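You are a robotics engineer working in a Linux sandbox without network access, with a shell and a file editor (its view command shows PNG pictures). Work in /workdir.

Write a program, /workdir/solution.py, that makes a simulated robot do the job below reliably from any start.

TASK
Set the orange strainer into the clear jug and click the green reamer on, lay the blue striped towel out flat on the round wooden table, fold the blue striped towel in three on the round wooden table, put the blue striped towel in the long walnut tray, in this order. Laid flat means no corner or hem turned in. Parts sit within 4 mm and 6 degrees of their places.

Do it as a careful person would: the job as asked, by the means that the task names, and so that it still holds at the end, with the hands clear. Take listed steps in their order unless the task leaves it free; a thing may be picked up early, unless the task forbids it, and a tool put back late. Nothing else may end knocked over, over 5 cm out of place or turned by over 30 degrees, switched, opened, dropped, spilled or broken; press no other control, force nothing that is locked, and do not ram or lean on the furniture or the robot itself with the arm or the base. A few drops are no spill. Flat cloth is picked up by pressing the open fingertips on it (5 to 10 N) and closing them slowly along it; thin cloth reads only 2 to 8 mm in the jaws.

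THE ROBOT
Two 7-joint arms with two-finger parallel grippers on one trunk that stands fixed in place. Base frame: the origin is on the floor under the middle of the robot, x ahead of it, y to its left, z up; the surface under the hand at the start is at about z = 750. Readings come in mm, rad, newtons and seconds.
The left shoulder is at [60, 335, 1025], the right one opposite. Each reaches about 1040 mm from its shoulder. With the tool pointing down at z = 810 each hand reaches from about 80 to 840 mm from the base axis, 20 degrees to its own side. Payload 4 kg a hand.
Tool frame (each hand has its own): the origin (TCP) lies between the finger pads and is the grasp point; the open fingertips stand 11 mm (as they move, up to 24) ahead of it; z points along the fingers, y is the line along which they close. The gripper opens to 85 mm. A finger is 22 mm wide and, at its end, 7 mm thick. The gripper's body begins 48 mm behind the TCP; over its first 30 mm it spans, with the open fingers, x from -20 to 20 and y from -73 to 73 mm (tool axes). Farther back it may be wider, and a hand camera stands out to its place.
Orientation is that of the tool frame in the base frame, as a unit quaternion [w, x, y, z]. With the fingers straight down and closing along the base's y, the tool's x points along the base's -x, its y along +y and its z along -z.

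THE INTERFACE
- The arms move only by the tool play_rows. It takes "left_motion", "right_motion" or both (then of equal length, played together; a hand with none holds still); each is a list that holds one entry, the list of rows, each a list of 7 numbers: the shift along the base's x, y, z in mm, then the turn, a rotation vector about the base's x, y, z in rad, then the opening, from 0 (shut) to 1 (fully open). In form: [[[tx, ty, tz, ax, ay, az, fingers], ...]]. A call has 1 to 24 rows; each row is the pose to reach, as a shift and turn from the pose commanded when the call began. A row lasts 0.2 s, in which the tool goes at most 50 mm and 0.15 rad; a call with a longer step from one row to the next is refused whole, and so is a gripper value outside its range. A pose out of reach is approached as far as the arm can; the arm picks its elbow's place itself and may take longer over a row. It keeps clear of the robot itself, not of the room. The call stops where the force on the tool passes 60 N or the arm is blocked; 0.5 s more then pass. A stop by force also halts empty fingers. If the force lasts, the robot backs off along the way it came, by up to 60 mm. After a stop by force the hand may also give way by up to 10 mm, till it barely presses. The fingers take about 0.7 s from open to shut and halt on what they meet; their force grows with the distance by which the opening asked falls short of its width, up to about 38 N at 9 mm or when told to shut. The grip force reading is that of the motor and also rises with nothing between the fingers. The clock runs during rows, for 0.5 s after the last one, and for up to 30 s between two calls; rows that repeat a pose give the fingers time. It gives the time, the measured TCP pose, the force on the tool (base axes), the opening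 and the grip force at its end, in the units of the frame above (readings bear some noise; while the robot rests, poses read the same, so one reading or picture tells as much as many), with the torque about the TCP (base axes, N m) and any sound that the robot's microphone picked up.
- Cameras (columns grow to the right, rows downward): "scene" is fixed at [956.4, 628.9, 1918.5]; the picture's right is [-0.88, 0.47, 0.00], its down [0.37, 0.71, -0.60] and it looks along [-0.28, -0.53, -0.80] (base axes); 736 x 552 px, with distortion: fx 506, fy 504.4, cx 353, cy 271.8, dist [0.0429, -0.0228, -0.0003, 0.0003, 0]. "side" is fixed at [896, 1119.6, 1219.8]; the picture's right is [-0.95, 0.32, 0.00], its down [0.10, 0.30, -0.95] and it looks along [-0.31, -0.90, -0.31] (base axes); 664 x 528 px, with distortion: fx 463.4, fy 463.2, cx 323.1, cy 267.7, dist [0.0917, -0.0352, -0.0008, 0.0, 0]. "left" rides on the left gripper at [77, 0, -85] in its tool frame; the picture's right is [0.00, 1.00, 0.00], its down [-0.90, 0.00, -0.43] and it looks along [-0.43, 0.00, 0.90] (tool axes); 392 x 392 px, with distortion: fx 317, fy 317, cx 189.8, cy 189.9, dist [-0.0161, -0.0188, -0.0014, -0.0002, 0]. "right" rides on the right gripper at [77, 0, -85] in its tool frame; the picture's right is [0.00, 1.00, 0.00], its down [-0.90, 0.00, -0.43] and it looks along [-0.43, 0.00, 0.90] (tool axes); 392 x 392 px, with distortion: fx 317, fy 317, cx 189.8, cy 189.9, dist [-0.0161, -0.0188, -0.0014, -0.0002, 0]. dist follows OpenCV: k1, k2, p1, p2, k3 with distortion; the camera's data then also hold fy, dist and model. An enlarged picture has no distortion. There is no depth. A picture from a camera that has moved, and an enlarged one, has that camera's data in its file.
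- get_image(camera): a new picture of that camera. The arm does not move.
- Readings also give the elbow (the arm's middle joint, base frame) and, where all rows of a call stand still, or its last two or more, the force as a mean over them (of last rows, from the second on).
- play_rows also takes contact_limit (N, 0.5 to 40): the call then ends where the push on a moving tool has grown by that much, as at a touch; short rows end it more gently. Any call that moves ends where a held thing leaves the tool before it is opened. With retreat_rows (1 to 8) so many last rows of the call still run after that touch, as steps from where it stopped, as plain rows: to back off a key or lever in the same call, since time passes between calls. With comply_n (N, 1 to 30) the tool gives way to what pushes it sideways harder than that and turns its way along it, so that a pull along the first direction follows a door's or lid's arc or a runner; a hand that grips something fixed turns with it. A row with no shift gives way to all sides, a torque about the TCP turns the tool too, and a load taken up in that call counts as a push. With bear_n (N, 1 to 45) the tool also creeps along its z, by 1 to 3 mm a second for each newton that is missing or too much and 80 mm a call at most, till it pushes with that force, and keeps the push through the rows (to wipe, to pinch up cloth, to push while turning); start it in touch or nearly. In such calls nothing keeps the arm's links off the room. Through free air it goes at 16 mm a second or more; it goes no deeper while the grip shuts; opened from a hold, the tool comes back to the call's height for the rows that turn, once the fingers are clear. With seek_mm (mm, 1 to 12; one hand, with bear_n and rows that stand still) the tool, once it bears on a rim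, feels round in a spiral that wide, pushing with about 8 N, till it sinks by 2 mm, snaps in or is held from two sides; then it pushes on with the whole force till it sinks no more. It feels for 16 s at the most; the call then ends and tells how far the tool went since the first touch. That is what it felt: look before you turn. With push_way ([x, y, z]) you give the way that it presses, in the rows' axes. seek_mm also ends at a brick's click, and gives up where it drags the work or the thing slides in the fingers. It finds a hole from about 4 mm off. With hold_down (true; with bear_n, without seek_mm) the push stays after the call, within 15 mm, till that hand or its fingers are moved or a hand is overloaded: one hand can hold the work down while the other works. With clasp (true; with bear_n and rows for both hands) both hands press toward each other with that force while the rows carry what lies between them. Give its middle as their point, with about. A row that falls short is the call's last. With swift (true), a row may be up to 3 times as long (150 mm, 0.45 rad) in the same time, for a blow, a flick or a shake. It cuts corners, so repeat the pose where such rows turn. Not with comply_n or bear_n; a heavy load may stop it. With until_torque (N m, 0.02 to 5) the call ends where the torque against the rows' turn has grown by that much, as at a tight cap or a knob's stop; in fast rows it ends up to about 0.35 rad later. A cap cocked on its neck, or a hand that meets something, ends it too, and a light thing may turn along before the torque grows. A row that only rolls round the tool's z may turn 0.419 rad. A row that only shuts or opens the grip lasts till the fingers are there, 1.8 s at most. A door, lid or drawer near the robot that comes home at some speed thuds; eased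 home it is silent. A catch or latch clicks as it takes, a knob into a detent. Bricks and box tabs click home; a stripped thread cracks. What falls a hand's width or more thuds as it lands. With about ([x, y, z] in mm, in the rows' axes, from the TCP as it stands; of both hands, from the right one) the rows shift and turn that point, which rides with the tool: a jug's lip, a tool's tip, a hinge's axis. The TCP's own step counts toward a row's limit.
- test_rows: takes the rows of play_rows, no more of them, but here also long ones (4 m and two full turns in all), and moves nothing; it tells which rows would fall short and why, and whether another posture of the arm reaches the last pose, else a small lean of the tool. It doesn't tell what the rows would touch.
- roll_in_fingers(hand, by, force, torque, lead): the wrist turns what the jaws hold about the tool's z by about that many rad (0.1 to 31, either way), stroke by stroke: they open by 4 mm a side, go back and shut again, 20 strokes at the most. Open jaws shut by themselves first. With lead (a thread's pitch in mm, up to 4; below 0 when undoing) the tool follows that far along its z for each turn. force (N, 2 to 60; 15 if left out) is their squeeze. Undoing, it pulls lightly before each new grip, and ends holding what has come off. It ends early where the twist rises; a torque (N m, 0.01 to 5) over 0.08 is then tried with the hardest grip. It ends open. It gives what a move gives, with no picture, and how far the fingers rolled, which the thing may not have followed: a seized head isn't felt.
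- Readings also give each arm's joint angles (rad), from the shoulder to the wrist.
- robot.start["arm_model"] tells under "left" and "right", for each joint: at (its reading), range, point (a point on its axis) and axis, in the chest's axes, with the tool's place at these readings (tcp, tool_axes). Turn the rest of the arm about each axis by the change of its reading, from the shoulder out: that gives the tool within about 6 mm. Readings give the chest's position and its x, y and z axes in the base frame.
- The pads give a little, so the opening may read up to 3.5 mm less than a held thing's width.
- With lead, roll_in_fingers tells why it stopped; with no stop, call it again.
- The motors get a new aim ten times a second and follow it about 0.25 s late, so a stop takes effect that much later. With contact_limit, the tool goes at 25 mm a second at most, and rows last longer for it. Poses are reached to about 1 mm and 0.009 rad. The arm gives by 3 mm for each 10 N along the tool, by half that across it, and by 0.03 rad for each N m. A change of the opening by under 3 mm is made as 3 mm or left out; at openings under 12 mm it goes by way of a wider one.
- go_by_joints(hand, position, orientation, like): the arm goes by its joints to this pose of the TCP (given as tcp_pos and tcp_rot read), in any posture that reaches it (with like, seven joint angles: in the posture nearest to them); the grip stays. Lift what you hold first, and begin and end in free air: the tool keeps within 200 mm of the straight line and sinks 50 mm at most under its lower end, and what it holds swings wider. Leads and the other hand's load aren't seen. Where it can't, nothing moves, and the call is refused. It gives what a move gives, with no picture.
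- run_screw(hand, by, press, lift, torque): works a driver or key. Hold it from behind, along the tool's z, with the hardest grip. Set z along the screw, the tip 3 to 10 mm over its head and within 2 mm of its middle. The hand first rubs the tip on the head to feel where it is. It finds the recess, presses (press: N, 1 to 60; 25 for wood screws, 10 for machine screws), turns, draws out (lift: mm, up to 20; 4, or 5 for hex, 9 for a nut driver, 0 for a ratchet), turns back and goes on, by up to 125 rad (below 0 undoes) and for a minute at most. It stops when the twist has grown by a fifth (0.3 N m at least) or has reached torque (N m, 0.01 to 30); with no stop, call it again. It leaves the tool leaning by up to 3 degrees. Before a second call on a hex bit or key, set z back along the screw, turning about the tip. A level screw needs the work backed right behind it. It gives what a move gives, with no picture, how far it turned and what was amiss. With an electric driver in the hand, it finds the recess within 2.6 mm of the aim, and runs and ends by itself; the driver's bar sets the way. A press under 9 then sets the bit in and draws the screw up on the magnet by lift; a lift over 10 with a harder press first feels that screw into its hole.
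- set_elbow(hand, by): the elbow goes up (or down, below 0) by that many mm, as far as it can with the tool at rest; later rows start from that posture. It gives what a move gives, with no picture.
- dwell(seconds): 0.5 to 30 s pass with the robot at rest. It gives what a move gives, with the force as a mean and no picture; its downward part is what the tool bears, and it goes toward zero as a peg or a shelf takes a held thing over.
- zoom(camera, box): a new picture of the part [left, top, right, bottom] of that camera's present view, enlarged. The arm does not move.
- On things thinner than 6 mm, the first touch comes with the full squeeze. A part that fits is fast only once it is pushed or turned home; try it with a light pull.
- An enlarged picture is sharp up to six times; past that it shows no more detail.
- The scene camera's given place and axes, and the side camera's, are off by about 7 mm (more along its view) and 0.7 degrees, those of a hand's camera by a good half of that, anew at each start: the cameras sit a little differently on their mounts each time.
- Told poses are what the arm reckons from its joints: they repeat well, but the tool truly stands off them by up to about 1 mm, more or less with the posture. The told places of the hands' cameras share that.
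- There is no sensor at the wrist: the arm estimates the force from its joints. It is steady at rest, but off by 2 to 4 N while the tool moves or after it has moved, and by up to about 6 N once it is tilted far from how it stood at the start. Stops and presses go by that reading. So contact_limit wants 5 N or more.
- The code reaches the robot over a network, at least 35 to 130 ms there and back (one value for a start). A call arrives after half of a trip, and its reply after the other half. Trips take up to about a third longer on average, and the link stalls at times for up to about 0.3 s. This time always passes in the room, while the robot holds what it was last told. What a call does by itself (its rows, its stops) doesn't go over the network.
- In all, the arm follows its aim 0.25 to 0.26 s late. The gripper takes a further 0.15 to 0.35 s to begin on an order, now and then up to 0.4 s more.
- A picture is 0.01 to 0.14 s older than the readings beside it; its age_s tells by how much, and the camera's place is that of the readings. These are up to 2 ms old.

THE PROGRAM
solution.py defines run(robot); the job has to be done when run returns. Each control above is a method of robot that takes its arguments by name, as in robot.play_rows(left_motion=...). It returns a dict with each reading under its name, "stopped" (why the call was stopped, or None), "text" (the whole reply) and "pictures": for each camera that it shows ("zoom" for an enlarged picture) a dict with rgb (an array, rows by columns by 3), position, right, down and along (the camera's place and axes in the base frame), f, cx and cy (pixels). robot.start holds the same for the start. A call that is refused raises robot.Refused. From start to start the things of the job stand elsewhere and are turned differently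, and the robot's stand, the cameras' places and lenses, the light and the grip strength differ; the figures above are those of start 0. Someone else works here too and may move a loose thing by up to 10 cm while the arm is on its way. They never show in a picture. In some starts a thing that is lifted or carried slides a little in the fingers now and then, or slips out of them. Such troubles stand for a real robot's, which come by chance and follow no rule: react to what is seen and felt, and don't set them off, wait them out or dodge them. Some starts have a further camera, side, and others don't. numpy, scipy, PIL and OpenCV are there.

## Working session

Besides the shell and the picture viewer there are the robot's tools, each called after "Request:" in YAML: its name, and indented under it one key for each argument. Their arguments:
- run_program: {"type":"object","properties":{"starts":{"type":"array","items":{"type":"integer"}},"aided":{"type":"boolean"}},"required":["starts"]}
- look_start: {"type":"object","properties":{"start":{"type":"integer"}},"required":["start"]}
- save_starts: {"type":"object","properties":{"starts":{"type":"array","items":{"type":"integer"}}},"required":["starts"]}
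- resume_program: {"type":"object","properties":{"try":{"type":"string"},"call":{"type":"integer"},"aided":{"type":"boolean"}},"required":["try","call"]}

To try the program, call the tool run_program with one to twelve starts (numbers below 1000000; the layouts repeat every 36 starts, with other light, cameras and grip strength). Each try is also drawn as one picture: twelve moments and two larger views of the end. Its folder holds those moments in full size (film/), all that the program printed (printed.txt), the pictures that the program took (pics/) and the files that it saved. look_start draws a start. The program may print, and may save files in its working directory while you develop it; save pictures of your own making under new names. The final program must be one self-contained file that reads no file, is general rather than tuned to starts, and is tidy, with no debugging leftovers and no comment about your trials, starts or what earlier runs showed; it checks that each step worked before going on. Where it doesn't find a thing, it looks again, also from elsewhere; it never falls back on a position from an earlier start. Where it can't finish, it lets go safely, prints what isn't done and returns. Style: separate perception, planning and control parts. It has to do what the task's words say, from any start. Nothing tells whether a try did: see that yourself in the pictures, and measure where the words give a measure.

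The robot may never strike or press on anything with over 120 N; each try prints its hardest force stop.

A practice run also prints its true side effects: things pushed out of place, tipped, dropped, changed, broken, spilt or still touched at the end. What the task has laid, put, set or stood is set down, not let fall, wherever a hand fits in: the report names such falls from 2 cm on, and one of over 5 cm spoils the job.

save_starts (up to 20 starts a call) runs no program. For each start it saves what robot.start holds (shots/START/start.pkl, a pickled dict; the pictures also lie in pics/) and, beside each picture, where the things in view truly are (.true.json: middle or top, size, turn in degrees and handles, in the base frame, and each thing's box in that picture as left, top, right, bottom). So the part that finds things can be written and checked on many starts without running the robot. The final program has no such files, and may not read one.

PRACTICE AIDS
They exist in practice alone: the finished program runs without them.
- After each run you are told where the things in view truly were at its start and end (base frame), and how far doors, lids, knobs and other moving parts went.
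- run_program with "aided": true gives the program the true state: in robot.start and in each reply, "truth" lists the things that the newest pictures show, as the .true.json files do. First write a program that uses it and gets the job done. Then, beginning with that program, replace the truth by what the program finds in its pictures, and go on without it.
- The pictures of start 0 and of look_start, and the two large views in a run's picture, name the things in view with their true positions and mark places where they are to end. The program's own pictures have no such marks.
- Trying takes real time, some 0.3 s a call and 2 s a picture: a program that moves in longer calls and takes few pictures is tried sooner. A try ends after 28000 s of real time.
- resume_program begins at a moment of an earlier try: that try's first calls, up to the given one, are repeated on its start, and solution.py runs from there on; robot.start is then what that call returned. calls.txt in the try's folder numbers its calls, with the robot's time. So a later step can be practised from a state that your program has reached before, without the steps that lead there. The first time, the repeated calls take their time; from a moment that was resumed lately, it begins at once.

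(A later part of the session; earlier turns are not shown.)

View /workdir/view/scene_0.png

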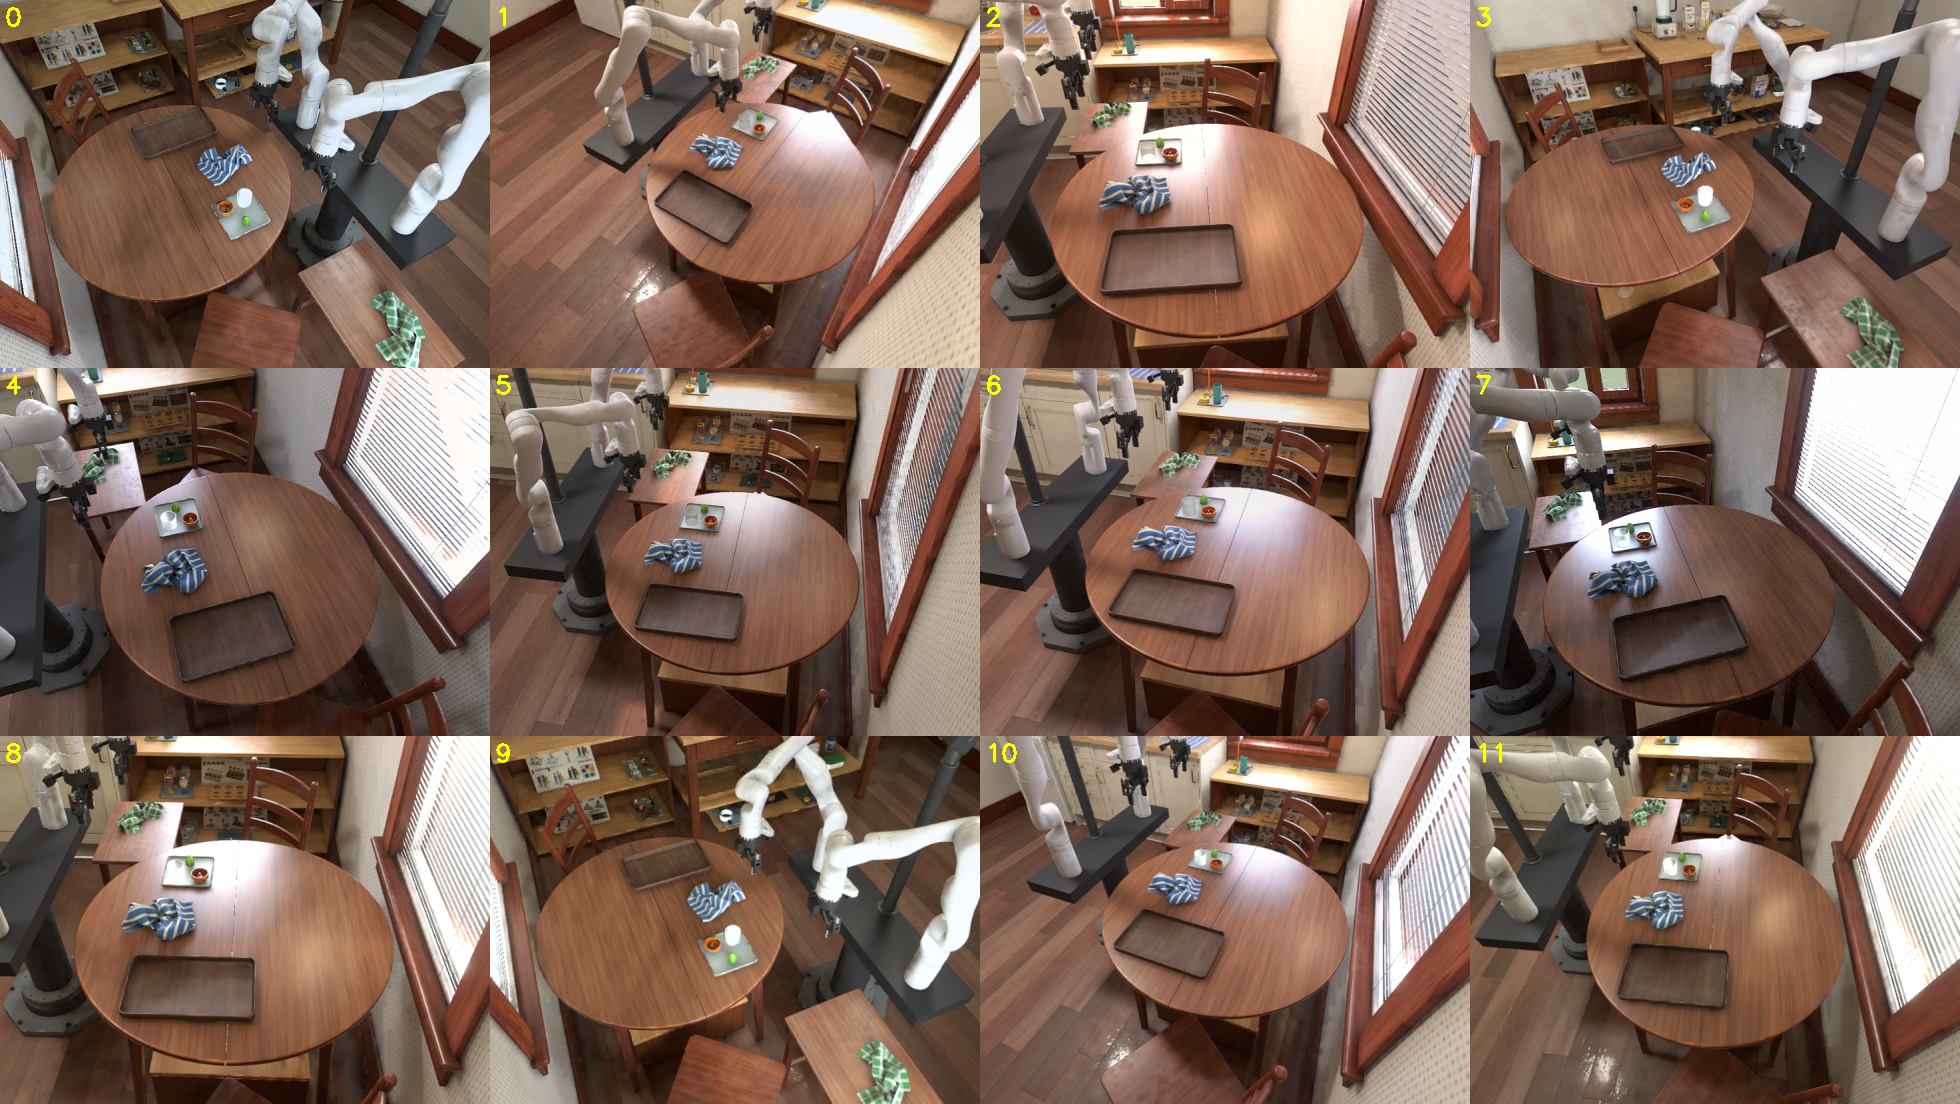

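```bash
cd /workdir; python3 - <<'E'
import json,glob,numpy as np
for s in range(0,36,3):
    T={}
    for f in glob.glob(f'shots/{s}/pics/*.true.json'):
        for t in json.load(open(f))['things']: T[t['name']]=t
    print(s,(np.array(T['blue striped towel']['own_corners'])-T['round wooden table']['top']).tolist())
E
cat > solution.py <<'E'
import numpy as np, time, pickle
from scipy.spatial.transform import Rotation as Rot

def quat_to_R(q): return Rot.from_quat([q[1],q[2],q[3],q[0]]).as_matrix()
DOWN=np.diag([-1.,1,-1])
class H:
    def __init__(s,robot):
        s.r=robot; s.last=robot.start
    def move(s,hand,p,R,g,step=45,**kw):
        p0=np.array(s.last[hand+'_tcp_pos']); R0=quat_to_R(s.last[hand+'_tcp_rot'])
        d=np.array(p)-p0; w=Rot.from_matrix(R@R0.T).as_rotvec()
        n=int(max(1,np.ceil(np.linalg.norm(d)/step),np.ceil(np.linalg.norm(w)/0.14)))
        rows=[[*(d*k/n),*(w*k/n),g] for k in range(1,n+1)]
        rows=[[float(v) for v in r] for r in rows]
        t=time.time()
        s.last=s.r.play_rows(**{hand+'_motion':[rows]},**kw)
        print('move',time.time()-t,s.last['text'],list(s.last['pictures']))
def run(robot):
    h=H(robot)
    print([a for a in dir(robot) if not a.startswith('_')])
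    print(robot.start['truth'])
    T={t['name']:t for t in robot.start['truth']}
    tilt=Rot.from_euler('y',25,degrees=True).as_matrix()@DOWN
    for n in ['press strainer','press jug','reamer']:
        c=np.array(T[n]['centre'])
        h.move('right',[c[0]-20,c[1],880],DOWN,1)
        t=time.time(); r=robot.get_image(camera='right'); print(time.time()-t,r['text'])
        t=time.time(); r=robot.zoom(camera='right',box=[110,110,280,280]); print(time.time()-t,r['text'],{k:(v if k!='rgb' else v.shape) for k,v in r['pictures']['zoom'].items()})
    r=robot.zoom(camera='side',box=[245,240,335,315]); print(r['text'])
    r=robot.zoom(camera='scene',box=[310,275,410,365]); print(r['text'])
    c=np.array(T['blue striped towel']['centre'])
    h.move('right',[c[0]-20,c[1],1000],DOWN,1)
    r=robot.get_image(camera='right')
    r=robot.zoom(camera='right',box=[0,0,392,392]);print(r['text'],{k:(v if k!='rgb' else v.shape) for k,v in r['pictures']['zoom'].items()})
    print(robot.test_rows(left_motion=[[[200,-500,-300,0,0,0,1]]]))
E
```

```text
0 [[-357.0, 56.0, 6.0], [-348.0, -52.0, 3.0], [-219.0, -14.0, 30.0], [-150.0, 76.0, 1.0]]
3 [[-357.0, 56.0, 6.0], [-348.0, -52.0, 3.0], [-219.0, -14.0, 30.0], [-150.0, 76.0, 1.0]]
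6 [[-357.0, 56.0, 6.0], [-348.0, -52.0, 3.0], [-219.0, -14.0, 30.0], [-150.0, 76.0, 1.0]]
9 [[-357.0, 56.0, 6.0], [-348.0, -52.0, 3.0], [-219.0, -14.0, 30.0], [-150.0, 76.0, 1.0]]
12 [[-357.0, 56.0, 6.0], [-348.0, -52.0, 3.0], [-219.0, -14.0, 30.0], [-150.0, 76.0, 1.0]]
15 [[-357.0, 56.0, 6.0], [-348.0, -52.0, 3.0], [-219.0, -14.0, 30.0], [-150.0, 76.0, 1.0]]
18 [[-357.0, 56.0, 6.0], [-348.0, -52.0, 3.0], [-219.0, -14.0, 30.0], [-150.0, 76.0, 1.0]]
21 [[-357.0, 56.0, 6.0], [-348.0, -52.0, 3.0], [-219.0, -14.0, 30.0], [-150.0, 76.0, 1.0]]
24 [[-357.0, 56.0, 6.0], [-348.0, -52.0, 3.0], [-219.0, -14.0, 30.0], [-150.0, 76.0, 1.0]]
27 [[-357.0, 56.0, 6.0], [-348.0, -52.0, 3.0], [-219.0, -14.0, 30.0], [-150.0, 76.0, 1.0]]
30 [[-357.0, 56.0, 6.0], [-348.0, -52.0, 3.0], [-219.0, -14.0, 30.0], [-150.0, 76.0, 1.0]]
33 [[-357.0, 56.0, 6.0], [-348.0, -52.0, 3.0], [-219.0, -14.0, 30.0], [-150.0, 76.0, 1.0]]
```

Request:
run_program:
  starts: [0]
  aided: true

```text
start 0: the program ran to its end; ended at 10 s after 15 calls; force stops 0; side effects: none; picture: runs/003_start0/film.png
truly, at the start (base frame, mm): press jug middle [566.0, -41.0, 784.0], turned -90.0 degrees; press strainer middle [651.0, -41.0, 767.0], turned -90.0 degrees; reamer middle [606.0, 44.0, 776.0], turned -90.0 degrees; blue striped towel middle [536.0, -268.0, 770.0], its own corners [[426.0, -225.0, 756.0], [435.0, -333.0, 753.0], [564.0, -295.0, 780.0], [633.0, -205.0, 751.0]], 24% lying open; round wooden table top [783.0, -281.0, 750.0], turned -90.0 degrees; long walnut tray inside top [671.0, -556.0, 755.0], turned -90.0 degrees; press tray middle [606.0, -1.0, 756.0], turned -90.0 degrees
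truly, at the end (base frame, mm): press jug middle [566.0, -41.0, 784.0], turned -90.0 degrees; press strainer middle [651.0, -41.0, 767.0], turned -90.0 degrees; reamer middle [606.0, 44.0, 776.0], turned -90.0 degrees; blue striped towel middle [536.0, -268.0, 770.0], its own corners [[426.0, -225.0, 756.0], [435.0, -333.0, 753.0], [564.0, -295.0, 780.0], [633.0, -205.0, 751.0]], 24% lying open; round wooden table top [783.0, -281.0, 750.0], turned -90.0 degrees; long walnut tray inside top [671.0, -556.0, 755.0], turned -90.0 degrees; press tray middle [606.0, -1.0, 756.0], turned -90.0 degrees; long walnut tray middle [671.0, -556.0, 762.0], turned -90.0 degrees
: [0.028, 0.278, -0.531, 1.499, 0.141, 1.405, 2.578]
left_elbow: [172.0, 332.9, 1430.0]
right_tcp_pos: [515.2, -266.5, 998.4]
right_tcp_rot: [0.0, 0.0, 1.0, 0.002]
right_contact_force: [-0.1, -0.1, -1.3]
right_torque: [-0.07, -0.06, 0.14]
right_gripper_width: 85.1
right_gripper_force: 0.1
right_joint angles: [-0.33, 0.497, -0.728, 1.494, 0.335, 1.276, 2.707]
right_elbow: [243.9, -399.9, 1397.0]
right joints allow a turn about the tool's z of: [6.283, -1.047]
chest position: [-0.1, -0.0, 1024.8]
chest axes: [[1.0, 0.0, 0.0], [0.0, 1.0, 0.0], [0.0, 0.0, 1.0]] []
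0.97 times; it has an f, cx and cy of its own {'position': array([ 438. , -266.6, 1082.9]), 'right': array([8.0e-04, 1.0e+00, 2.3e-03]), 'down': array([ 0.9023, -0.0017,  0.4311]), 'along': array([ 0.4311,  0.0016, -0.9023]), 'f': 307.8, 'cx': 189.3, 'cy': 188.8, 'age_s': 0.043, 'rgb': (392, 392, 3)}
{'stopped': None, 'text': 'left hand would fall short: row 1 (row 1: joint 4 at its end (1 is at the shoulder); short by 191.0 mm and 0.0 rad; no clear posture reaches the last pose from here)', 'left hand would fall short': 'row 1 (row 1: joint 4 at its end (1 is at the shoulder); short by 191.0 mm and 0.0 rad; no clear posture reaches the last pose from here)', 'truth': [{'name': 'press jug', 'centre': [566.0, -41.0, 784.0], 'size': [60.0, 58.0, 60.0], 'yaw': -90.0, 'tilt': 0, 'foot_top_z': [754.0, 814.0]}, {'name': 'press strainer', 'centre': [651.0, -41.0, 767.0], 'size': [63.0, 63.0, 26.0], 'yaw': -90.0, 'tilt': 0, 'foot_top_z': [754.0, 780.0]}, {'name': 'reamer', 'centre': [606.0, 44.0, 776.0], 'size': [34.0, 34.0, 44.0], 'yaw': -90.0, 'tilt': 0, 'foot_top_z': [754.0, 798.0]}, {'name': 'blue striped towel', 'centre': [536.0, -268.0, 770.0], 'corners': [[658.0, -308.0, 760.0], [638.0, -177.0, 751.0], [426.0, -225.0, 756.0], [435.0, -333.0, 753.0]], 'top_z': 817.0, 'own_corners': [[426.0, -225.0, 756.0], [435.0, -333.0, 753.0], [564.0, -295.0, 780.0], [633.0, -205.0, 751.0]], 'lies_open': 0.24}, {'name': 'round wooden table', 'top': [783.0, -281.0, 750.0], 'size': [960.0, 960.0], 'yaw': -90.0}, {'name': 'long walnut tray inside', 'top': [671.0, -556.0, 755.0], 'size': [210.0, 360.0], 'yaw': -90.0}, {'name': 'press tray', 'centre': [606.0, -1.0, 756.0], 'size': [180.0, 180.0, 12.0], 'yaw': -90.0, 'tilt': 0, 'foot_top_z': [750.0, 762.0]}, {'name': 'long walnut tray', 'centre':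 [671.0, -556.0, 762.0], 'size': [220.0, 370.0, 25.0], 'yaw': -90.0, 'tilt': 0, 'foot_top_z': [750.0, 775.0]}], 'pictures': {}}
```

```bash
cd /workdir; ls runs/003_start0 runs/003_start0/pics; head -c 3500 runs/003_start0/printed.txt; cat runs/003_start0/calls.txt
cat > tools/mont.py <<'E'
import sys,cv2,numpy as np,os
# mont.py out cols size files...
out,cols,size=sys.argv[1],int(sys.argv[2]),int(sys.argv[3]); fs=sys.argv[4:]
ims=[]
for f in fs:
    im=cv2.imread(f); h,w=im.shape[:2]; s=size/max(h,w)
    im=cv2.resize(im,(int(w*s),int(h*s)),interpolation=cv2.INTER_CUBIC if s>1 else cv2.INTER_AREA)
    cv2.putText(im,os.path.basename(f)[:-4] if len(set(map(os.path.dirname,fs)))==1 else f.split('/')[1]+' '+os.path.basename(f)[:-4],(3,14),0,0.45,(0,255,255),1)
    ims.append(im)
H=max(i.shape[0] for i in ims); W=max(i.shape[1] for i in ims)
ims=[np.pad(i,((0,H-i.shape[0]),(0,W-i.shape[1]),(0,0))) for i in ims]
while len(ims)%cols: ims.append(np.zeros_like(ims[0]))
cv2.imwrite(out,np.vstack([np.hstack(ims[i:i+cols]) for i in range(0,len(ims),cols)]))
E
python3 tools/mont.py view/m.png 4 480 $(ls runs/003_start0/pics/*.png | grep -v /000_)
```

```text
runs/003_start0:
calls.txt
film
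film.png
pics
printed.txt
solution.py

runs/003_start0/pics:
000_left.json
000_left.png
000_right.json
000_right.png
000_scene.json
000_scene.png
000_side.json
000_side.png
002_right.json
002_right.png
003_zoom.json
003_zoom.png
005_right.json
005_right.png
006_zoom.json
006_zoom.png
009_right.json
009_right.png
010_zoom.json
010_zoom.png
011_zoom.json
011_zoom.png
012_zoom.json
012_zoom.png
014_right.json
014_right.png
015_zoom.json
015_zoom.png
['Refused', 'start']
[{'name': 'press jug', 'centre': [566.0, -41.0, 784.0], 'size': [60.0, 58.0, 60.0], 'yaw': -90.0, 'tilt': 0, 'foot_top_z': [754.0, 814.0]}, {'name': 'press strainer', 'centre': [651.0, -41.0, 767.0], 'size': [63.0, 63.0, 26.0], 'yaw': -90.0, 'tilt': 0, 'foot_top_z': [754.0, 780.0]}, {'name': 'reamer', 'centre': [606.0, 44.0, 776.0], 'size': [34.0, 34.0, 44.0], 'yaw': -90.0, 'tilt': 0, 'foot_top_z': [754.0, 798.0]}, {'name': 'blue striped towel', 'centre': [536.0, -268.0, 770.0], 'corners': [[658.0, -308.0, 760.0], [638.0, -177.0, 751.0], [426.0, -225.0, 756.0], [435.0, -333.0, 753.0]], 'top_z': 817.0, 'own_corners': [[426.0, -225.0, 756.0], [435.0, -333.0, 753.0], [564.0, -295.0, 780.0], [633.0, -205.0, 751.0]], 'lies_open': 0.24}, {'name': 'round wooden table', 'top': [783.0, -281.0, 750.0], 'size': [960.0, 960.0], 'yaw': -90.0}, {'name': 'long walnut tray inside', 'top': [671.0, -556.0, 755.0], 'size': [210.0, 360.0], 'yaw': -90.0}, {'name': 'press tray', 'centre': [606.0, -1.0, 756.0], 'size': [180.0, 180.0, 12.0], 'yaw': -90.0, 'tilt': 0, 'foot_top_z': [750.0, 762.0]}]
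move 1.6887600421905518 clock: 2.8
left_tcp_pos: [430.7, 161.6, 1069.7]
left_tcp_rot: [0.0, 0.0, 1.0, 0.0]
left_contact_force: [-0.9, -0.5, 0.8]
left_torque: [0.05, -0.07, 0.2]
left_gripper_width: 85.1
left_gripper_force: 0.0
left_joint angles: [0.028, 0.278, -0.531, 1.497, 0.141, 1.405, 2.578]
left_elbow: [172.0, 332.9, 1430.0]
right_tcp_pos: [631.7, -41.3, 881.5]
right_tcp_rot: [-0.001, 0.001, 1.0, 0.001]
right_contact_force: [-0.4, -0.2, -2.1]
right_torque: [0.11, 0.0, -0.12]
right_gripper_width: 85.1
right_gripper_force: 0.2
right_joint angles: [0.257, 1.002, -0.583, 0.895, 0.492, 1.358, 2.429]
right_elbow: [402.9, -246.9, 1254.8]
right joints allow a turn about the tool's z of: [6.109, -0.698]
chest position: [-0.1, -0.0, 1024.8]
chest axes: [[1.0, 0.0, 0.0], [0.0, 1.0, 0.0], [0.0, 0.0, 1.0]] []
0.5069179534912109 taken
0.39157748222351074 2.30 times; it has an f, cx and cy of its own {'position': array([554.8, -41.6, 966.1]), 'right': array([ 2.6e-03,  1.0e+00, -6.0e-04]), 'down': array([ 0.903 , -0.0021,  0.4297]), 'along': array([ 0.4297, -0.0017, -0.903 ]), 'f': 728.3, 'cx': 183.9, 'cy': 183.9, 'age_s': 0.026, 'rgb': (392, 392, 3)}
move 1.0458405017852783 clock: 4.6
left_tcp_pos: [430.7, 161.6, 1069.6]
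left_tcp_rot: [0.0, 0.0, 1.0, 0.0]
left_contact_force: [-2.5, -1.2, 0.9]
left_torque: [0.2, -0.27, 0.12]
left_gripper_width: 85.1
left_gripper_force: 0.1
left_joint angles: [0.028, 0.278, -0.531, 1.499, 0.141, 1.405, 2.578]
left_elbow: [172.0, 332.9, 1430.0]
right_tcp_pos: [545.3, -40.2, 878.3]
right_tcp_rot: [0.0, -0.003, 1.0, 0.0]
right_contact_force: [-0.1, -0.4, -0.8]
right_torque: [0.0, -0.16, 0.03]
right_gripper_width: 85.1
right_gripper_force: 0.2
right_joint angles: [0.232, 0.836, -0.607, 1.286, 0.48, 1.164, 2.276]
right_elbow: [363.0, -264.9, 1310.1]
right joints allow a turn about the tool's z of: [6.283, -1.047]
chest position: [-0.1, -0.0, 1024.8]
chest axes: [[1.0, 0.0, 0.0], [0.0, 1.0, 0.0], [0.0, 0.0, 1.0]] []
0.44260406494140625 taken
0.3435251712799072 2.30 times; it has an f, cx and cy of its own {'position': array([468. , -40.4, 962.8]), 'right': array([-0.0049,  1.    , -0.0019]), 'down': array([0.9021, 0.0052, 0.4313]), 'along': array([ 4.313e-01,  4.000e-04, -9.021e-01]), 'f': 728.3, 'cx': 183.9, 'cy': 183.9, 'age_s': 0.031, 'rgb': (392, 392, 3)}
move 1.1419200897216797 clock: 6.6
left_tcp_pos: [430.7, 161.6, 1069.6]
l1 2.8 s play_rows
2 2.8 s get_image
3 2.9 s zoom
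4 4.6 s play_rows
5 4.7 s get_image
6 4.7 s zoom
7 6.6 s play_rows
8 6.7 s get_image
9 6.8 s zoom
10 6.8 s zoom
11 6.9 s zoom
12 9.8 s play_rows
13 9.9 s get_image
14 9.9 s zoom
15 10.0 s test_rows
```

View /workdir/view/m.png

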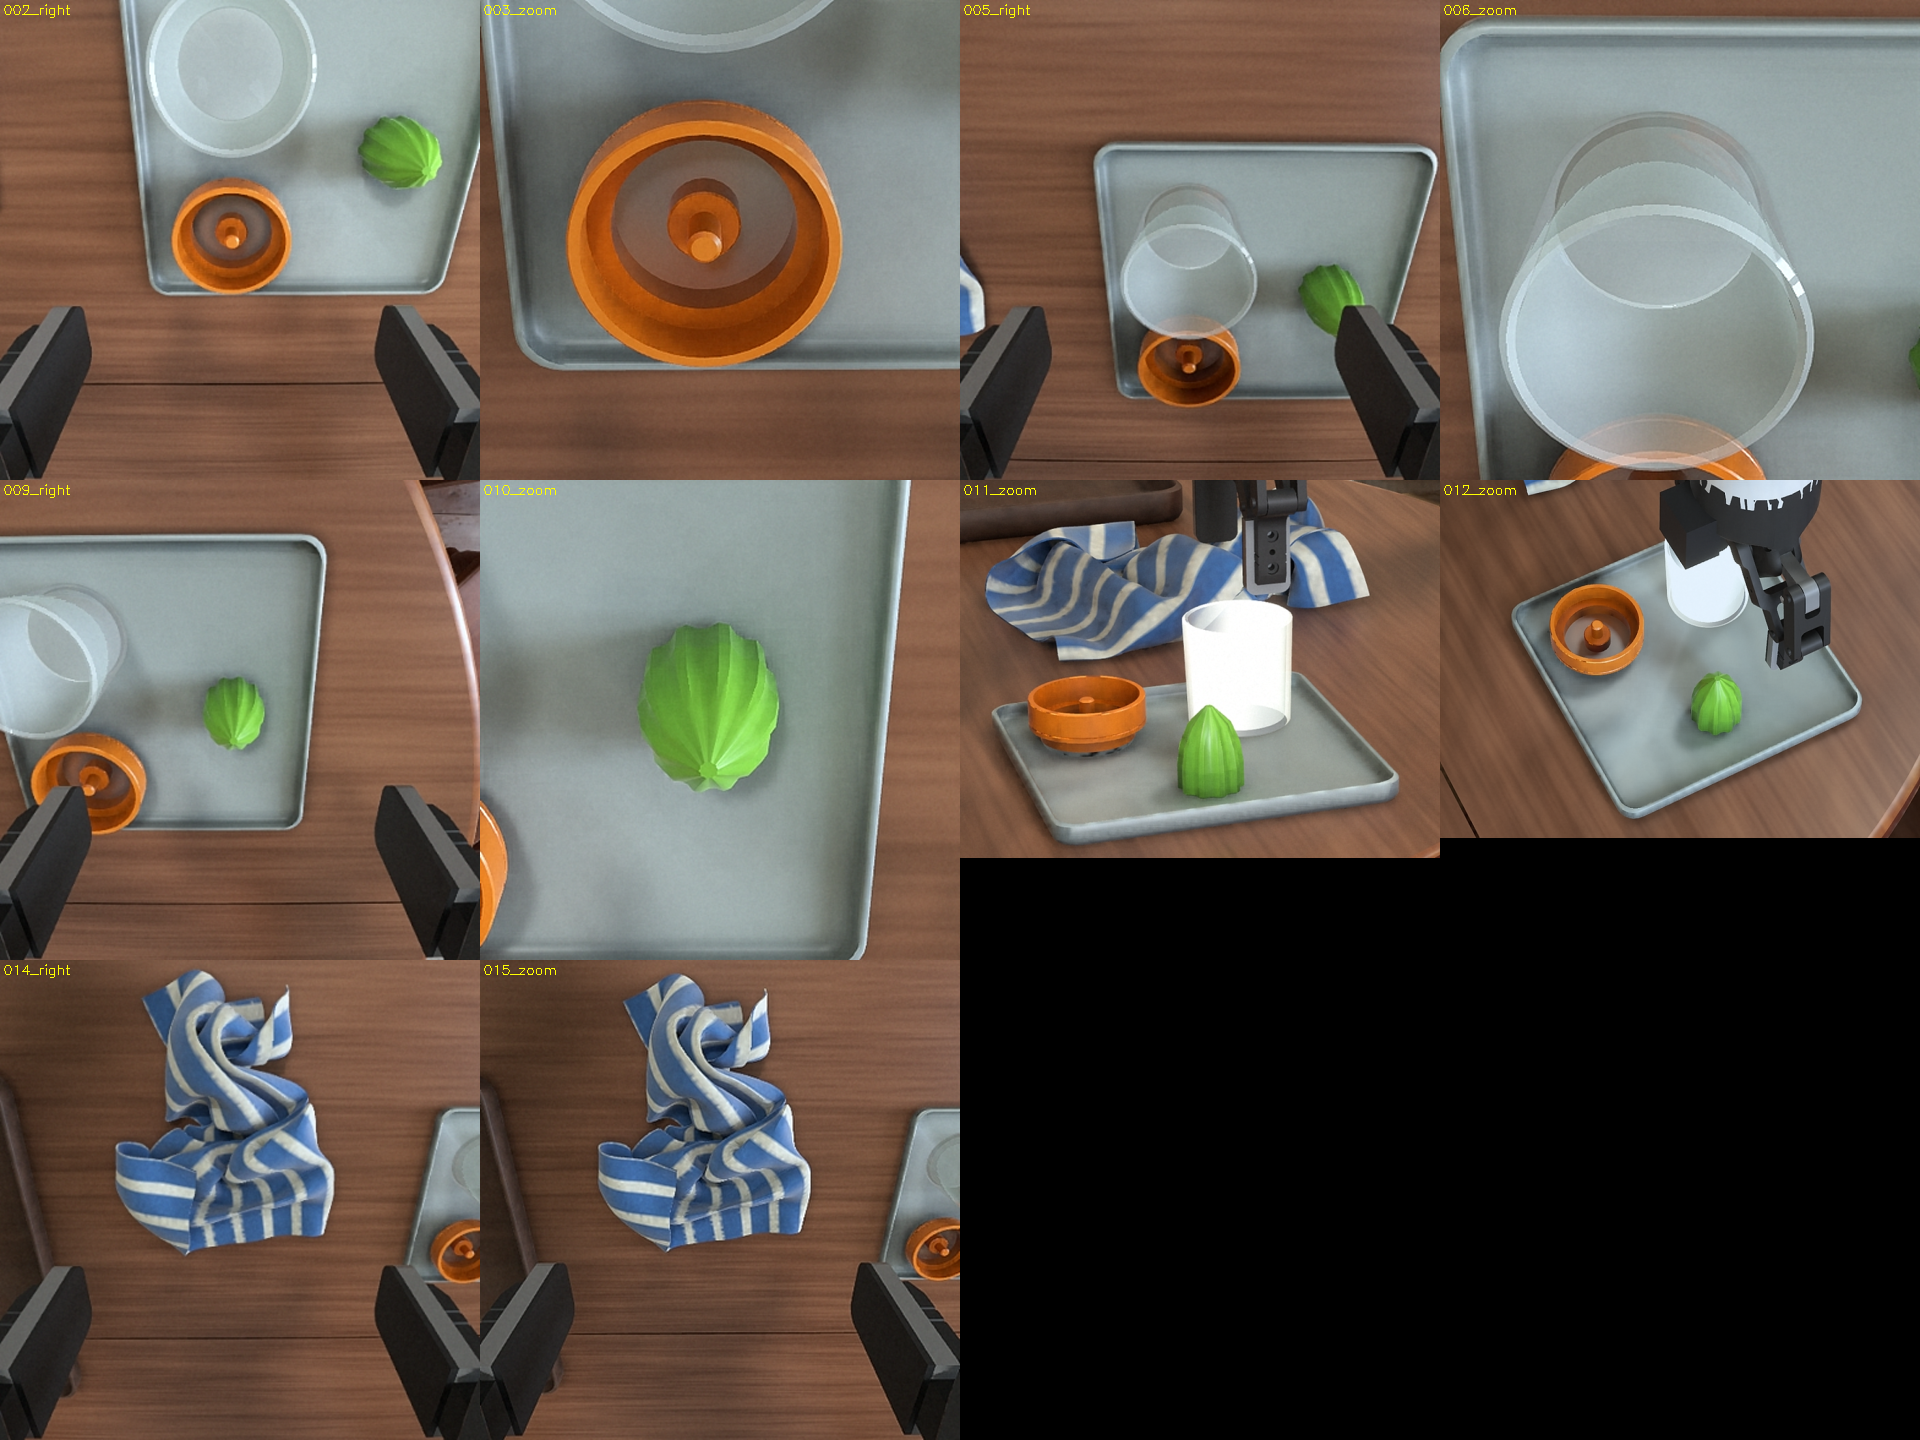

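```bash
cd /workdir; mkdir -p dev; cat > dev/lib0.py <<'E'
import numpy as np, time, pickle, cv2
from scipy.spatial.transform import Rotation as Rot
np.set_printoptions(precision=1,suppress=True,linewidth=200)
HANDS=('left','right')
DOWN=np.diag([-1.,1,-1])
def quat_to_R(q): return Rot.from_quat([q[1],q[2],q[3],q[0]]).as_matrix()
def rz(d): return Rot.from_euler('z',d,degrees=True).as_matrix()
def ry(d): return Rot.from_euler('y',d,degrees=True).as_matrix()
def rx(d): return Rot.from_euler('x',d,degrees=True).as_matrix()
def tool(yaw=0,pitch=0,roll=0):
    # pitch>0: fingers lean toward the heading yaw
    return rz(yaw)@ry(-pitch)@rx(roll)@DOWN
def V(*a): return np.array(a,float)
def tipz(w):
    return np.interp(w,[0,20,40,60,75,85],[24.3,23.8,22,18.6,14.7,11])
class Arms:
    def __init__(s,robot):
        s.r=robot; s.last=robot.start; s.n=0
        s.p={};s.R={};s.g={}
        for h in HANDS:
            s.sync(h); s.g[h]=float(np.clip(s.last[h+'_gripper_width']/85,0,1))
            if s.last[h+'_gripper_force']>10: s.g[h]=0.
    def sync(s,h):
        s.p[h]=s.pos(h); s.R[h]=quat_to_R(s.last[h+'_tcp_rot'])
    def pos(s,h): return np.array(s.last[h+'_tcp_pos'],float)
    def force(s,h): return np.array(s.last[h+'_contact_force'],float)
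    def width(s,h): return s.last[h+'_gripper_width']
    def report(s,tag,hands):
        r=s.last
        extra=[l for l in r['text'].split('\n') if not l.startswith(('clock','left_','right_','chest','left joints','right joints'))]
        print('%3d %6.1f %s'%(s.n,r['clock'],tag),*['| %s %s F%s w%.1f g%.0f'%(h[0],s.pos(h),s.force(h),s.width(h),r[h+'_gripper_force']) for h in hands],r['stopped'] or '',*extra)
    def play(s,poses,tag='',**kw):
        """poses: hand -> list of (p,R,g), equal lengths"""
        n=len(next(iter(poses.values())))
        for a in range(0,n,24):
            args={}
            for h,L in poses.items():
                args[h+'_motion']=[[[*map(float,p-s.p[h]),*map(float,Rot.from_matrix(R@s.R[h].T).as_rotvec()),float(g)] for p,R,g in L[a:a+24]]]
            s.last=s.r.play_rows(**args,**kw); s.n+=1
            for h,L in poses.items():
                s.p[h],s.R[h],s.g[h]=L[a:a+24][-1]
                if s.last['stopped'] or 'bear_n' in kw or np.linalg.norm(s.pos(h)-s.p[h])>6: s.sync(h)
            s.report(tag,poses)
            if s.last['stopped']: return False
        return True
    def go(s,step=40,turn=0.14,hold=0,nmin=1,tag='',kw={},**ways):
        """ways: hand=[(p,R,g),...] None keeps"""
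        ways={h:(w if isinstance(w,list) else [w]) for h,w in ways.items()}
        cur={h:(s.p[h],s.R[h],s.g[h]) for h in ways}; out={h:[] for h in ways}
        for i in range(max(map(len,ways.values()))):
            nxt={}
            for h,w in ways.items():
                t=tuple(w[i]) if i<len(w) else ()
                t=t+(None,)*(3-len(t))
                nxt[h]=tuple(c if v is None else (np.array(v,float) if k<2 else v) for k,(c,v) in enumerate(zip(cur[h],t)))
            w={h:Rot.from_matrix(nxt[h][1]@cur[h][1].T).as_rotvec() for h in ways}
            n=int(max(nmin,*[np.ceil(np.linalg.norm(nxt[h][0]-cur[h][0])/step) for h in ways],*[np.ceil(np.linalg.norm(w[h])/turn) for h in ways]))
            for h in ways:
                for k in range(1,n+1):
                    f=k/n
                    out[h].append((cur[h][0]+f*(nxt[h][0]-cur[h][0]),Rot.from_rotvec(f*w[h]).as_matrix()@cur[h][1],cur[h][2]+f*(nxt[h][2]-cur[h][2])))
            cur=nxt
        for h in ways: out[h]+= [out[h][-1]]*hold
        return s.play(out,tag,**kw)
    def pic(s,cam):
        s.n+=1; r=s.r.get_image(camera=cam); s.seen=r; return r['pictures'][cam]
    def zoom(s,cam,box):
        s.n+=1; r=s.r.zoom(camera=cam,box=[float(b) for b in box]); s.seen=r; return r['pictures']['zoom']
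    def zoom_at(s,cam,p,radius):
        c=s.cams[cam]; d=np.array(p)-c['position']; z=d@c['along']
        u=c['cx']+c['f']*(d@c['right'])/z; v=c['cy']+c['f']*(d@c['down'])/z; r=c['f']*radius/z
        H,W=c['rgb'].shape[:2]
        return s.zoom(cam,[max(0,u-r*W/H),max(0,v-r),min(W,u+r*W/H),min(H,v+r)])
    def truth(s,r=None):
        r=r or s.seen
        return {t['name']:t for t in r.get('truth',[])}
def setup(robot):
    a=Arms(robot)
    a.cams={}
    for c in ('scene','side'):
        a.cams[c]=robot.start['pictures'][c] if c in robot.start.get('pictures',{}) else a.pic(c)
    if not hasattr(a,'seen'): a.seen=robot.start
    return a
def tow(a):
    t=a.truth().get('blue striped towel')
    if t: print('   towel',t)
    return t
E
cat > dev/e1.py <<'E'
def run(robot):
    a=setup(robot); T=a.truth()
    s=V(*T['press strainer']['centre']); j=V(*T['press jug']['centre']); r=V(*T['reamer']['centre'])
    h='right'
    a.go(right=[((s[0],s[1],860),tool(),1),((s[0],s[1],779),)],tag='to strainer')
    a.go(right=(None,None,0.6),hold=2,tag='grip')
    a.pic(h); a.zoom_at('side',s,70)
    a.go(right=[((s[0],s[1],860),),((j[0],j[1],860),)],tag='over jug')
    a.pic(h); a.zoom_at('side',j+[0,0,30],70); print(a.truth()['press strainer'])
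    a.go(right=((j[0],j[1],820),),step=4,kw=dict(contact_limit=6),tag='down')
    a.pic(h); a.zoom_at('side',j+[0,0,30],70); print(a.truth()['press strainer'])
    a.go(right=(None,None,1),hold=2,tag='open')
    a.go(right=[((j[0],j[1],900),),((r[0],r[1],900),None,0.65),((r[0],r[1],784),)],tag='to reamer')
    a.pic(h);print(a.truth()['press strainer'])
    a.go(right=(None,None,0.2),hold=2,tag='grip')
    a.pic(h); a.zoom_at('side',r,70)
    a.go(right=[((r[0],r[1],880),),((j[0],j[1],880),)],tag='over jug')
    a.pic(h); a.zoom_at('side',j+[0,0,50],70); print(a.truth()['reamer'])
    a.go(right=((j[0],j[1],830),),step=4,kw=dict(contact_limit=6),tag='down')
    a.pic(h); a.zoom_at('side',j+[0,0,50],70); print(a.truth()['reamer'])
    a.go(right=((j[0],j[1],830),),step=2,kw=dict(contact_limit=25),tag='down')
    a.pic(h); a.zoom_at('side',j+[0,0,50],70); print(a.truth()['reamer'])
    a.go(right=(None,None,0.45),hold=2,tag='open')
    a.go(right=((j[0],j[1],920),),tag='up')
    a.pic(h); a.zoom_at('side',j+[0,0,50],70); print(a.truth())
E
cat dev/lib0.py dev/e1.py > solution.py
```

```text
(no output)
```

Request:
run_program:
  starts: [0]
  aided: true

```text
start 0: the program ran to its end; ended at 24 s after 29 calls; force stops 0; side effects: none; picture: runs/004_start0/film.png
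truly, at the start (base frame, mm): press jug middle [566.0, -41.0, 784.0], turned -90.0 degrees; press strainer middle [651.0, -41.0, 767.0], turned -90.0 degrees; reamer middle [606.0, 44.0, 776.0], turned -90.0 degrees; blue striped towel middle [536.0, -268.0, 770.0], its own corners [[426.0, -225.0, 756.0], [435.0, -333.0, 753.0], [564.0, -295.0, 780.0], [633.0, -205.0, 751.0]], 24% lying open; round wooden table top [783.0, -281.0, 750.0], turned -90.0 degrees; long walnut tray inside top [671.0, -556.0, 755.0], turned -90.0 degrees; press tray middle [606.0, -1.0, 756.0], turned -90.0 degrees
truly, at the end (base frame, mm): press jug middle [569.0, 2.0, 784.0], turned -86.0 degrees; press strainer middle [556.0, -59.0, 767.0], turned -83.0 degrees; reamer middle [560.0, -56.0, 793.0], turned -49.0 degrees; blue striped towel middle [536.0, -268.0, 770.0], its own corners [[426.0, -225.0, 756.0], [435.0, -333.0, 753.0], [564.0, -295.0, 780.0], [633.0, -205.0, 751.0]], 24% lying open; round wooden table top [783.0, -281.0, 750.0], turned -90.0 degrees; long walnut tray inside top [671.0, -556.0, 755.0], turned -90.0 degrees; press tray middle [606.0, -1.0, 756.0], turned -90.0 degrees
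0, 856.0], 'size': [34.0, 34.0, 44.0], 'yaw': -90.0, 'tilt': 0, 'foot_top_z': [834.0, 879.0]}
 20   18.3 down | r [564.7 -41.3 851.7] F[-1.   0.3  1.1] w32.8 g38 stopped in row 7 (right hand): the force on the tool changed by as much as was asked; the commanded pose now lies on the row's line, as far along as the tool got stopped in row 7 (right hand): the force on the tool changed by as much as was asked; the commanded pose now lies on the row's line, as far along as the tool got
{'name': 'reamer', 'centre': [561.0, -41.0, 836.0], 'size': [34.0, 34.0, 44.0], 'yaw': -90.0, 'tilt': 0, 'foot_top_z': [814.0, 858.0]}
 23   21.1 down | r [566.2 -40.2 851.4] F[-0.5 -1.   0.7] w32.8 g38 stopped in row 11 (right hand): the force on the tool changed by as much as was asked; the commanded pose now lies on the row's line, as far along as the tool got stopped in row 11 (right hand): the force on the tool changed by as much as was asked; the commanded pose now lies on the row's line, as far along as the tool got
{'name': 'reamer', 'centre': [563.0, -39.0, 836.0], 'size': [34.0, 34.0, 44.0], 'yaw': -90.0, 'tilt': 0, 'foot_top_z': [814.0, 858.0]}
 26   22.7 open | r [565.  -40.4 850.5] F[ 0.2  0.6 -0.6] w38.4 g0 
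 27   23.7 up | r [564.5 -41.6 918.9] F[ 0.3 -0.9 -1.9] w38.4 g0 
{'press jug': {'name': 'press jug', 'centre': [569.0, 2.0, 784.0], 'size': [60.0, 58.0, 60.0], 'yaw': -86.0, 'tilt': 0, 'foot_top_z': [754.0, 814.0]}, 'press strainer': {'name': 'press strainer', 'centre': [556.0, -59.0, 767.0], 'size': [63.0, 63.0, 26.0], 'yaw': -83.0, 'tilt': 0, 'foot_top_z': [754.0, 780.0]}, 'reamer': {'name': 'reamer', 'centre': [560.0, -56.0, 793.0], 'size': [34.0, 34.0, 44.0], 'yaw': -49.0, 'tilt': 86, 'foot_top_z': [773.0, 813.0]}, 'blue striped towel': {'name': 'blue striped towel', 'centre': [536.0, -268.0, 770.0], 'corners': [[658.0, -308.0, 760.0], [638.0, -177.0, 751.0], [426.0, -225.0, 756.0], [435.0, -333.0, 753.0]], 'top_z': 817.0, 'own_corners': [[426.0, -225.0, 756.0], [435.0, -333.0, 753.0], [564.0, -295.0, 780.0], [633.0, -205.0, 751.0]], 'lies_open': 0.24}, 'round wooden table': {'name': 'round wooden table', 'top': [783.0, -281.0, 750.0], 'size': [960.0, 960.0], 'yaw': -90.0}, 'long walnut tray inside': {'name': 'long walnut tray inside', 'top': [671.0, -556.0, 755.0], 'size': [210.0, 360.0], 'yaw': -90.0}, 'press tray': {'name': 'press tray', 'centre': [606.0, -1.0, 756.0], 'size': [180.0, 180.0, 12.0], 'yaw': -90.0, 'tilt': 0, 'foot_top_z': [750.0, 762.0]}}
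```

```bash
cd /workdir; cut -c1-230 runs/004_start0/printed.txt | head -24; python3 tools/mont.py view/m.png 5 330 $(ls runs/004_start0/pics/*.png | grep -v /000_)
```

```text
  1    3.0 to strainer | r [651.5 -40.8 778.9] F[ 0.1  0.  -0.8] w85.1 g0 
  2    4.7 grip | r [651.  -41.2 780. ] F[ 0.6 -0.2 -0.6] w62.7 g38 
  5    6.6 over jug | r [565.8 -41.  859.7] F[ 0.9  0.3 -1.4] w62.7 g38 
{'name': 'press strainer', 'centre': [566.0, -40.0, 847.0], 'size': [63.0, 63.0, 26.0], 'yaw': -90.0, 'tilt': 0, 'foot_top_z': [834.0, 860.0]}
  8    8.7 down | r [565.7 -41.1 840.2] F[ 0.5 -0.6  1. ] w62.7 g38 stopped in row 7 (right hand): the force on the tool changed by as much as was asked; the commanded pose now lies on the row's line, as far along as the tool got 
{'name': 'press strainer', 'centre': [565.0, -41.0, 827.0], 'size': [63.0, 63.0, 26.0], 'yaw': -90.0, 'tilt': 0, 'foot_top_z': [814.0, 840.0]}
 11   10.3 open | r [565.7 -41.1 840.2] F[ 0.6 -0.4  0.6] w84.8 g0 
 12   12.5 to reamer | r [607.3  45.  787.8] F[-0.1  1.7  6.5] w56.0 g2 
{'name': 'press strainer', 'centre': [560.0, -57.0, 784.0], 'size': [63.0, 63.0, 26.0], 'yaw': -58.0, 'tilt': 76, 'foot_top_z': [743.0, 825.0]}
 14   14.3 grip | r [609.4  43.5 791.6] F[ 1.4 -1.2  9.5] w32.8 g38 
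 17   16.2 over jug | r [562.6 -39.9 872.4] F[ 1.   0.6 -1.4] w32.8 g38 
{'name': 'reamer', 'centre': [559.0, -40.0, 856.0], 'size': [34.0, 34.0, 44.0], 'yaw': -90.0, 'tilt': 0, 'foot_top_z': [834.0, 879.0]}
 20   18.3 down | r [564.7 -41.3 851.7] F[-1.   0.3  1.1] w32.8 g38 stopped in row 7 (right hand): the force on the tool changed by as much as was asked; the commanded pose now lies on the row's line, as far along as the tool got 
{'name': 'reamer', 'centre': [561.0, -41.0, 836.0], 'size': [34.0, 34.0, 44.0], 'yaw': -90.0, 'tilt': 0, 'foot_top_z': [814.0, 858.0]}
 23   21.1 down | r [566.2 -40.2 851.4] F[-0.5 -1.   0.7] w32.8 g38 stopped in row 11 (right hand): the force on the tool changed by as much as was asked; the commanded pose now lies on the row's line, as far along as the tool got
{'name': 'reamer', 'centre': [563.0, -39.0, 836.0], 'size': [34.0, 34.0, 44.0], 'yaw': -90.0, 'tilt': 0, 'foot_top_z': [814.0, 858.0]}
 26   22.7 open | r [565.  -40.4 850.5] F[ 0.2  0.6 -0.6] w38.4 g0 
 27   23.7 up | r [564.5 -41.6 918.9] F[ 0.3 -0.9 -1.9] w38.4 g0 
{'press jug': {'name': 'press jug', 'centre': [569.0, 2.0, 784.0], 'size': [60.0, 58.0, 60.0], 'yaw': -86.0, 'tilt': 0, 'foot_top_z': [754.0, 814.0]}, 'press strainer': {'name': 'press strainer', 'centre': [556.0, -59.0, 767.0], '
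```

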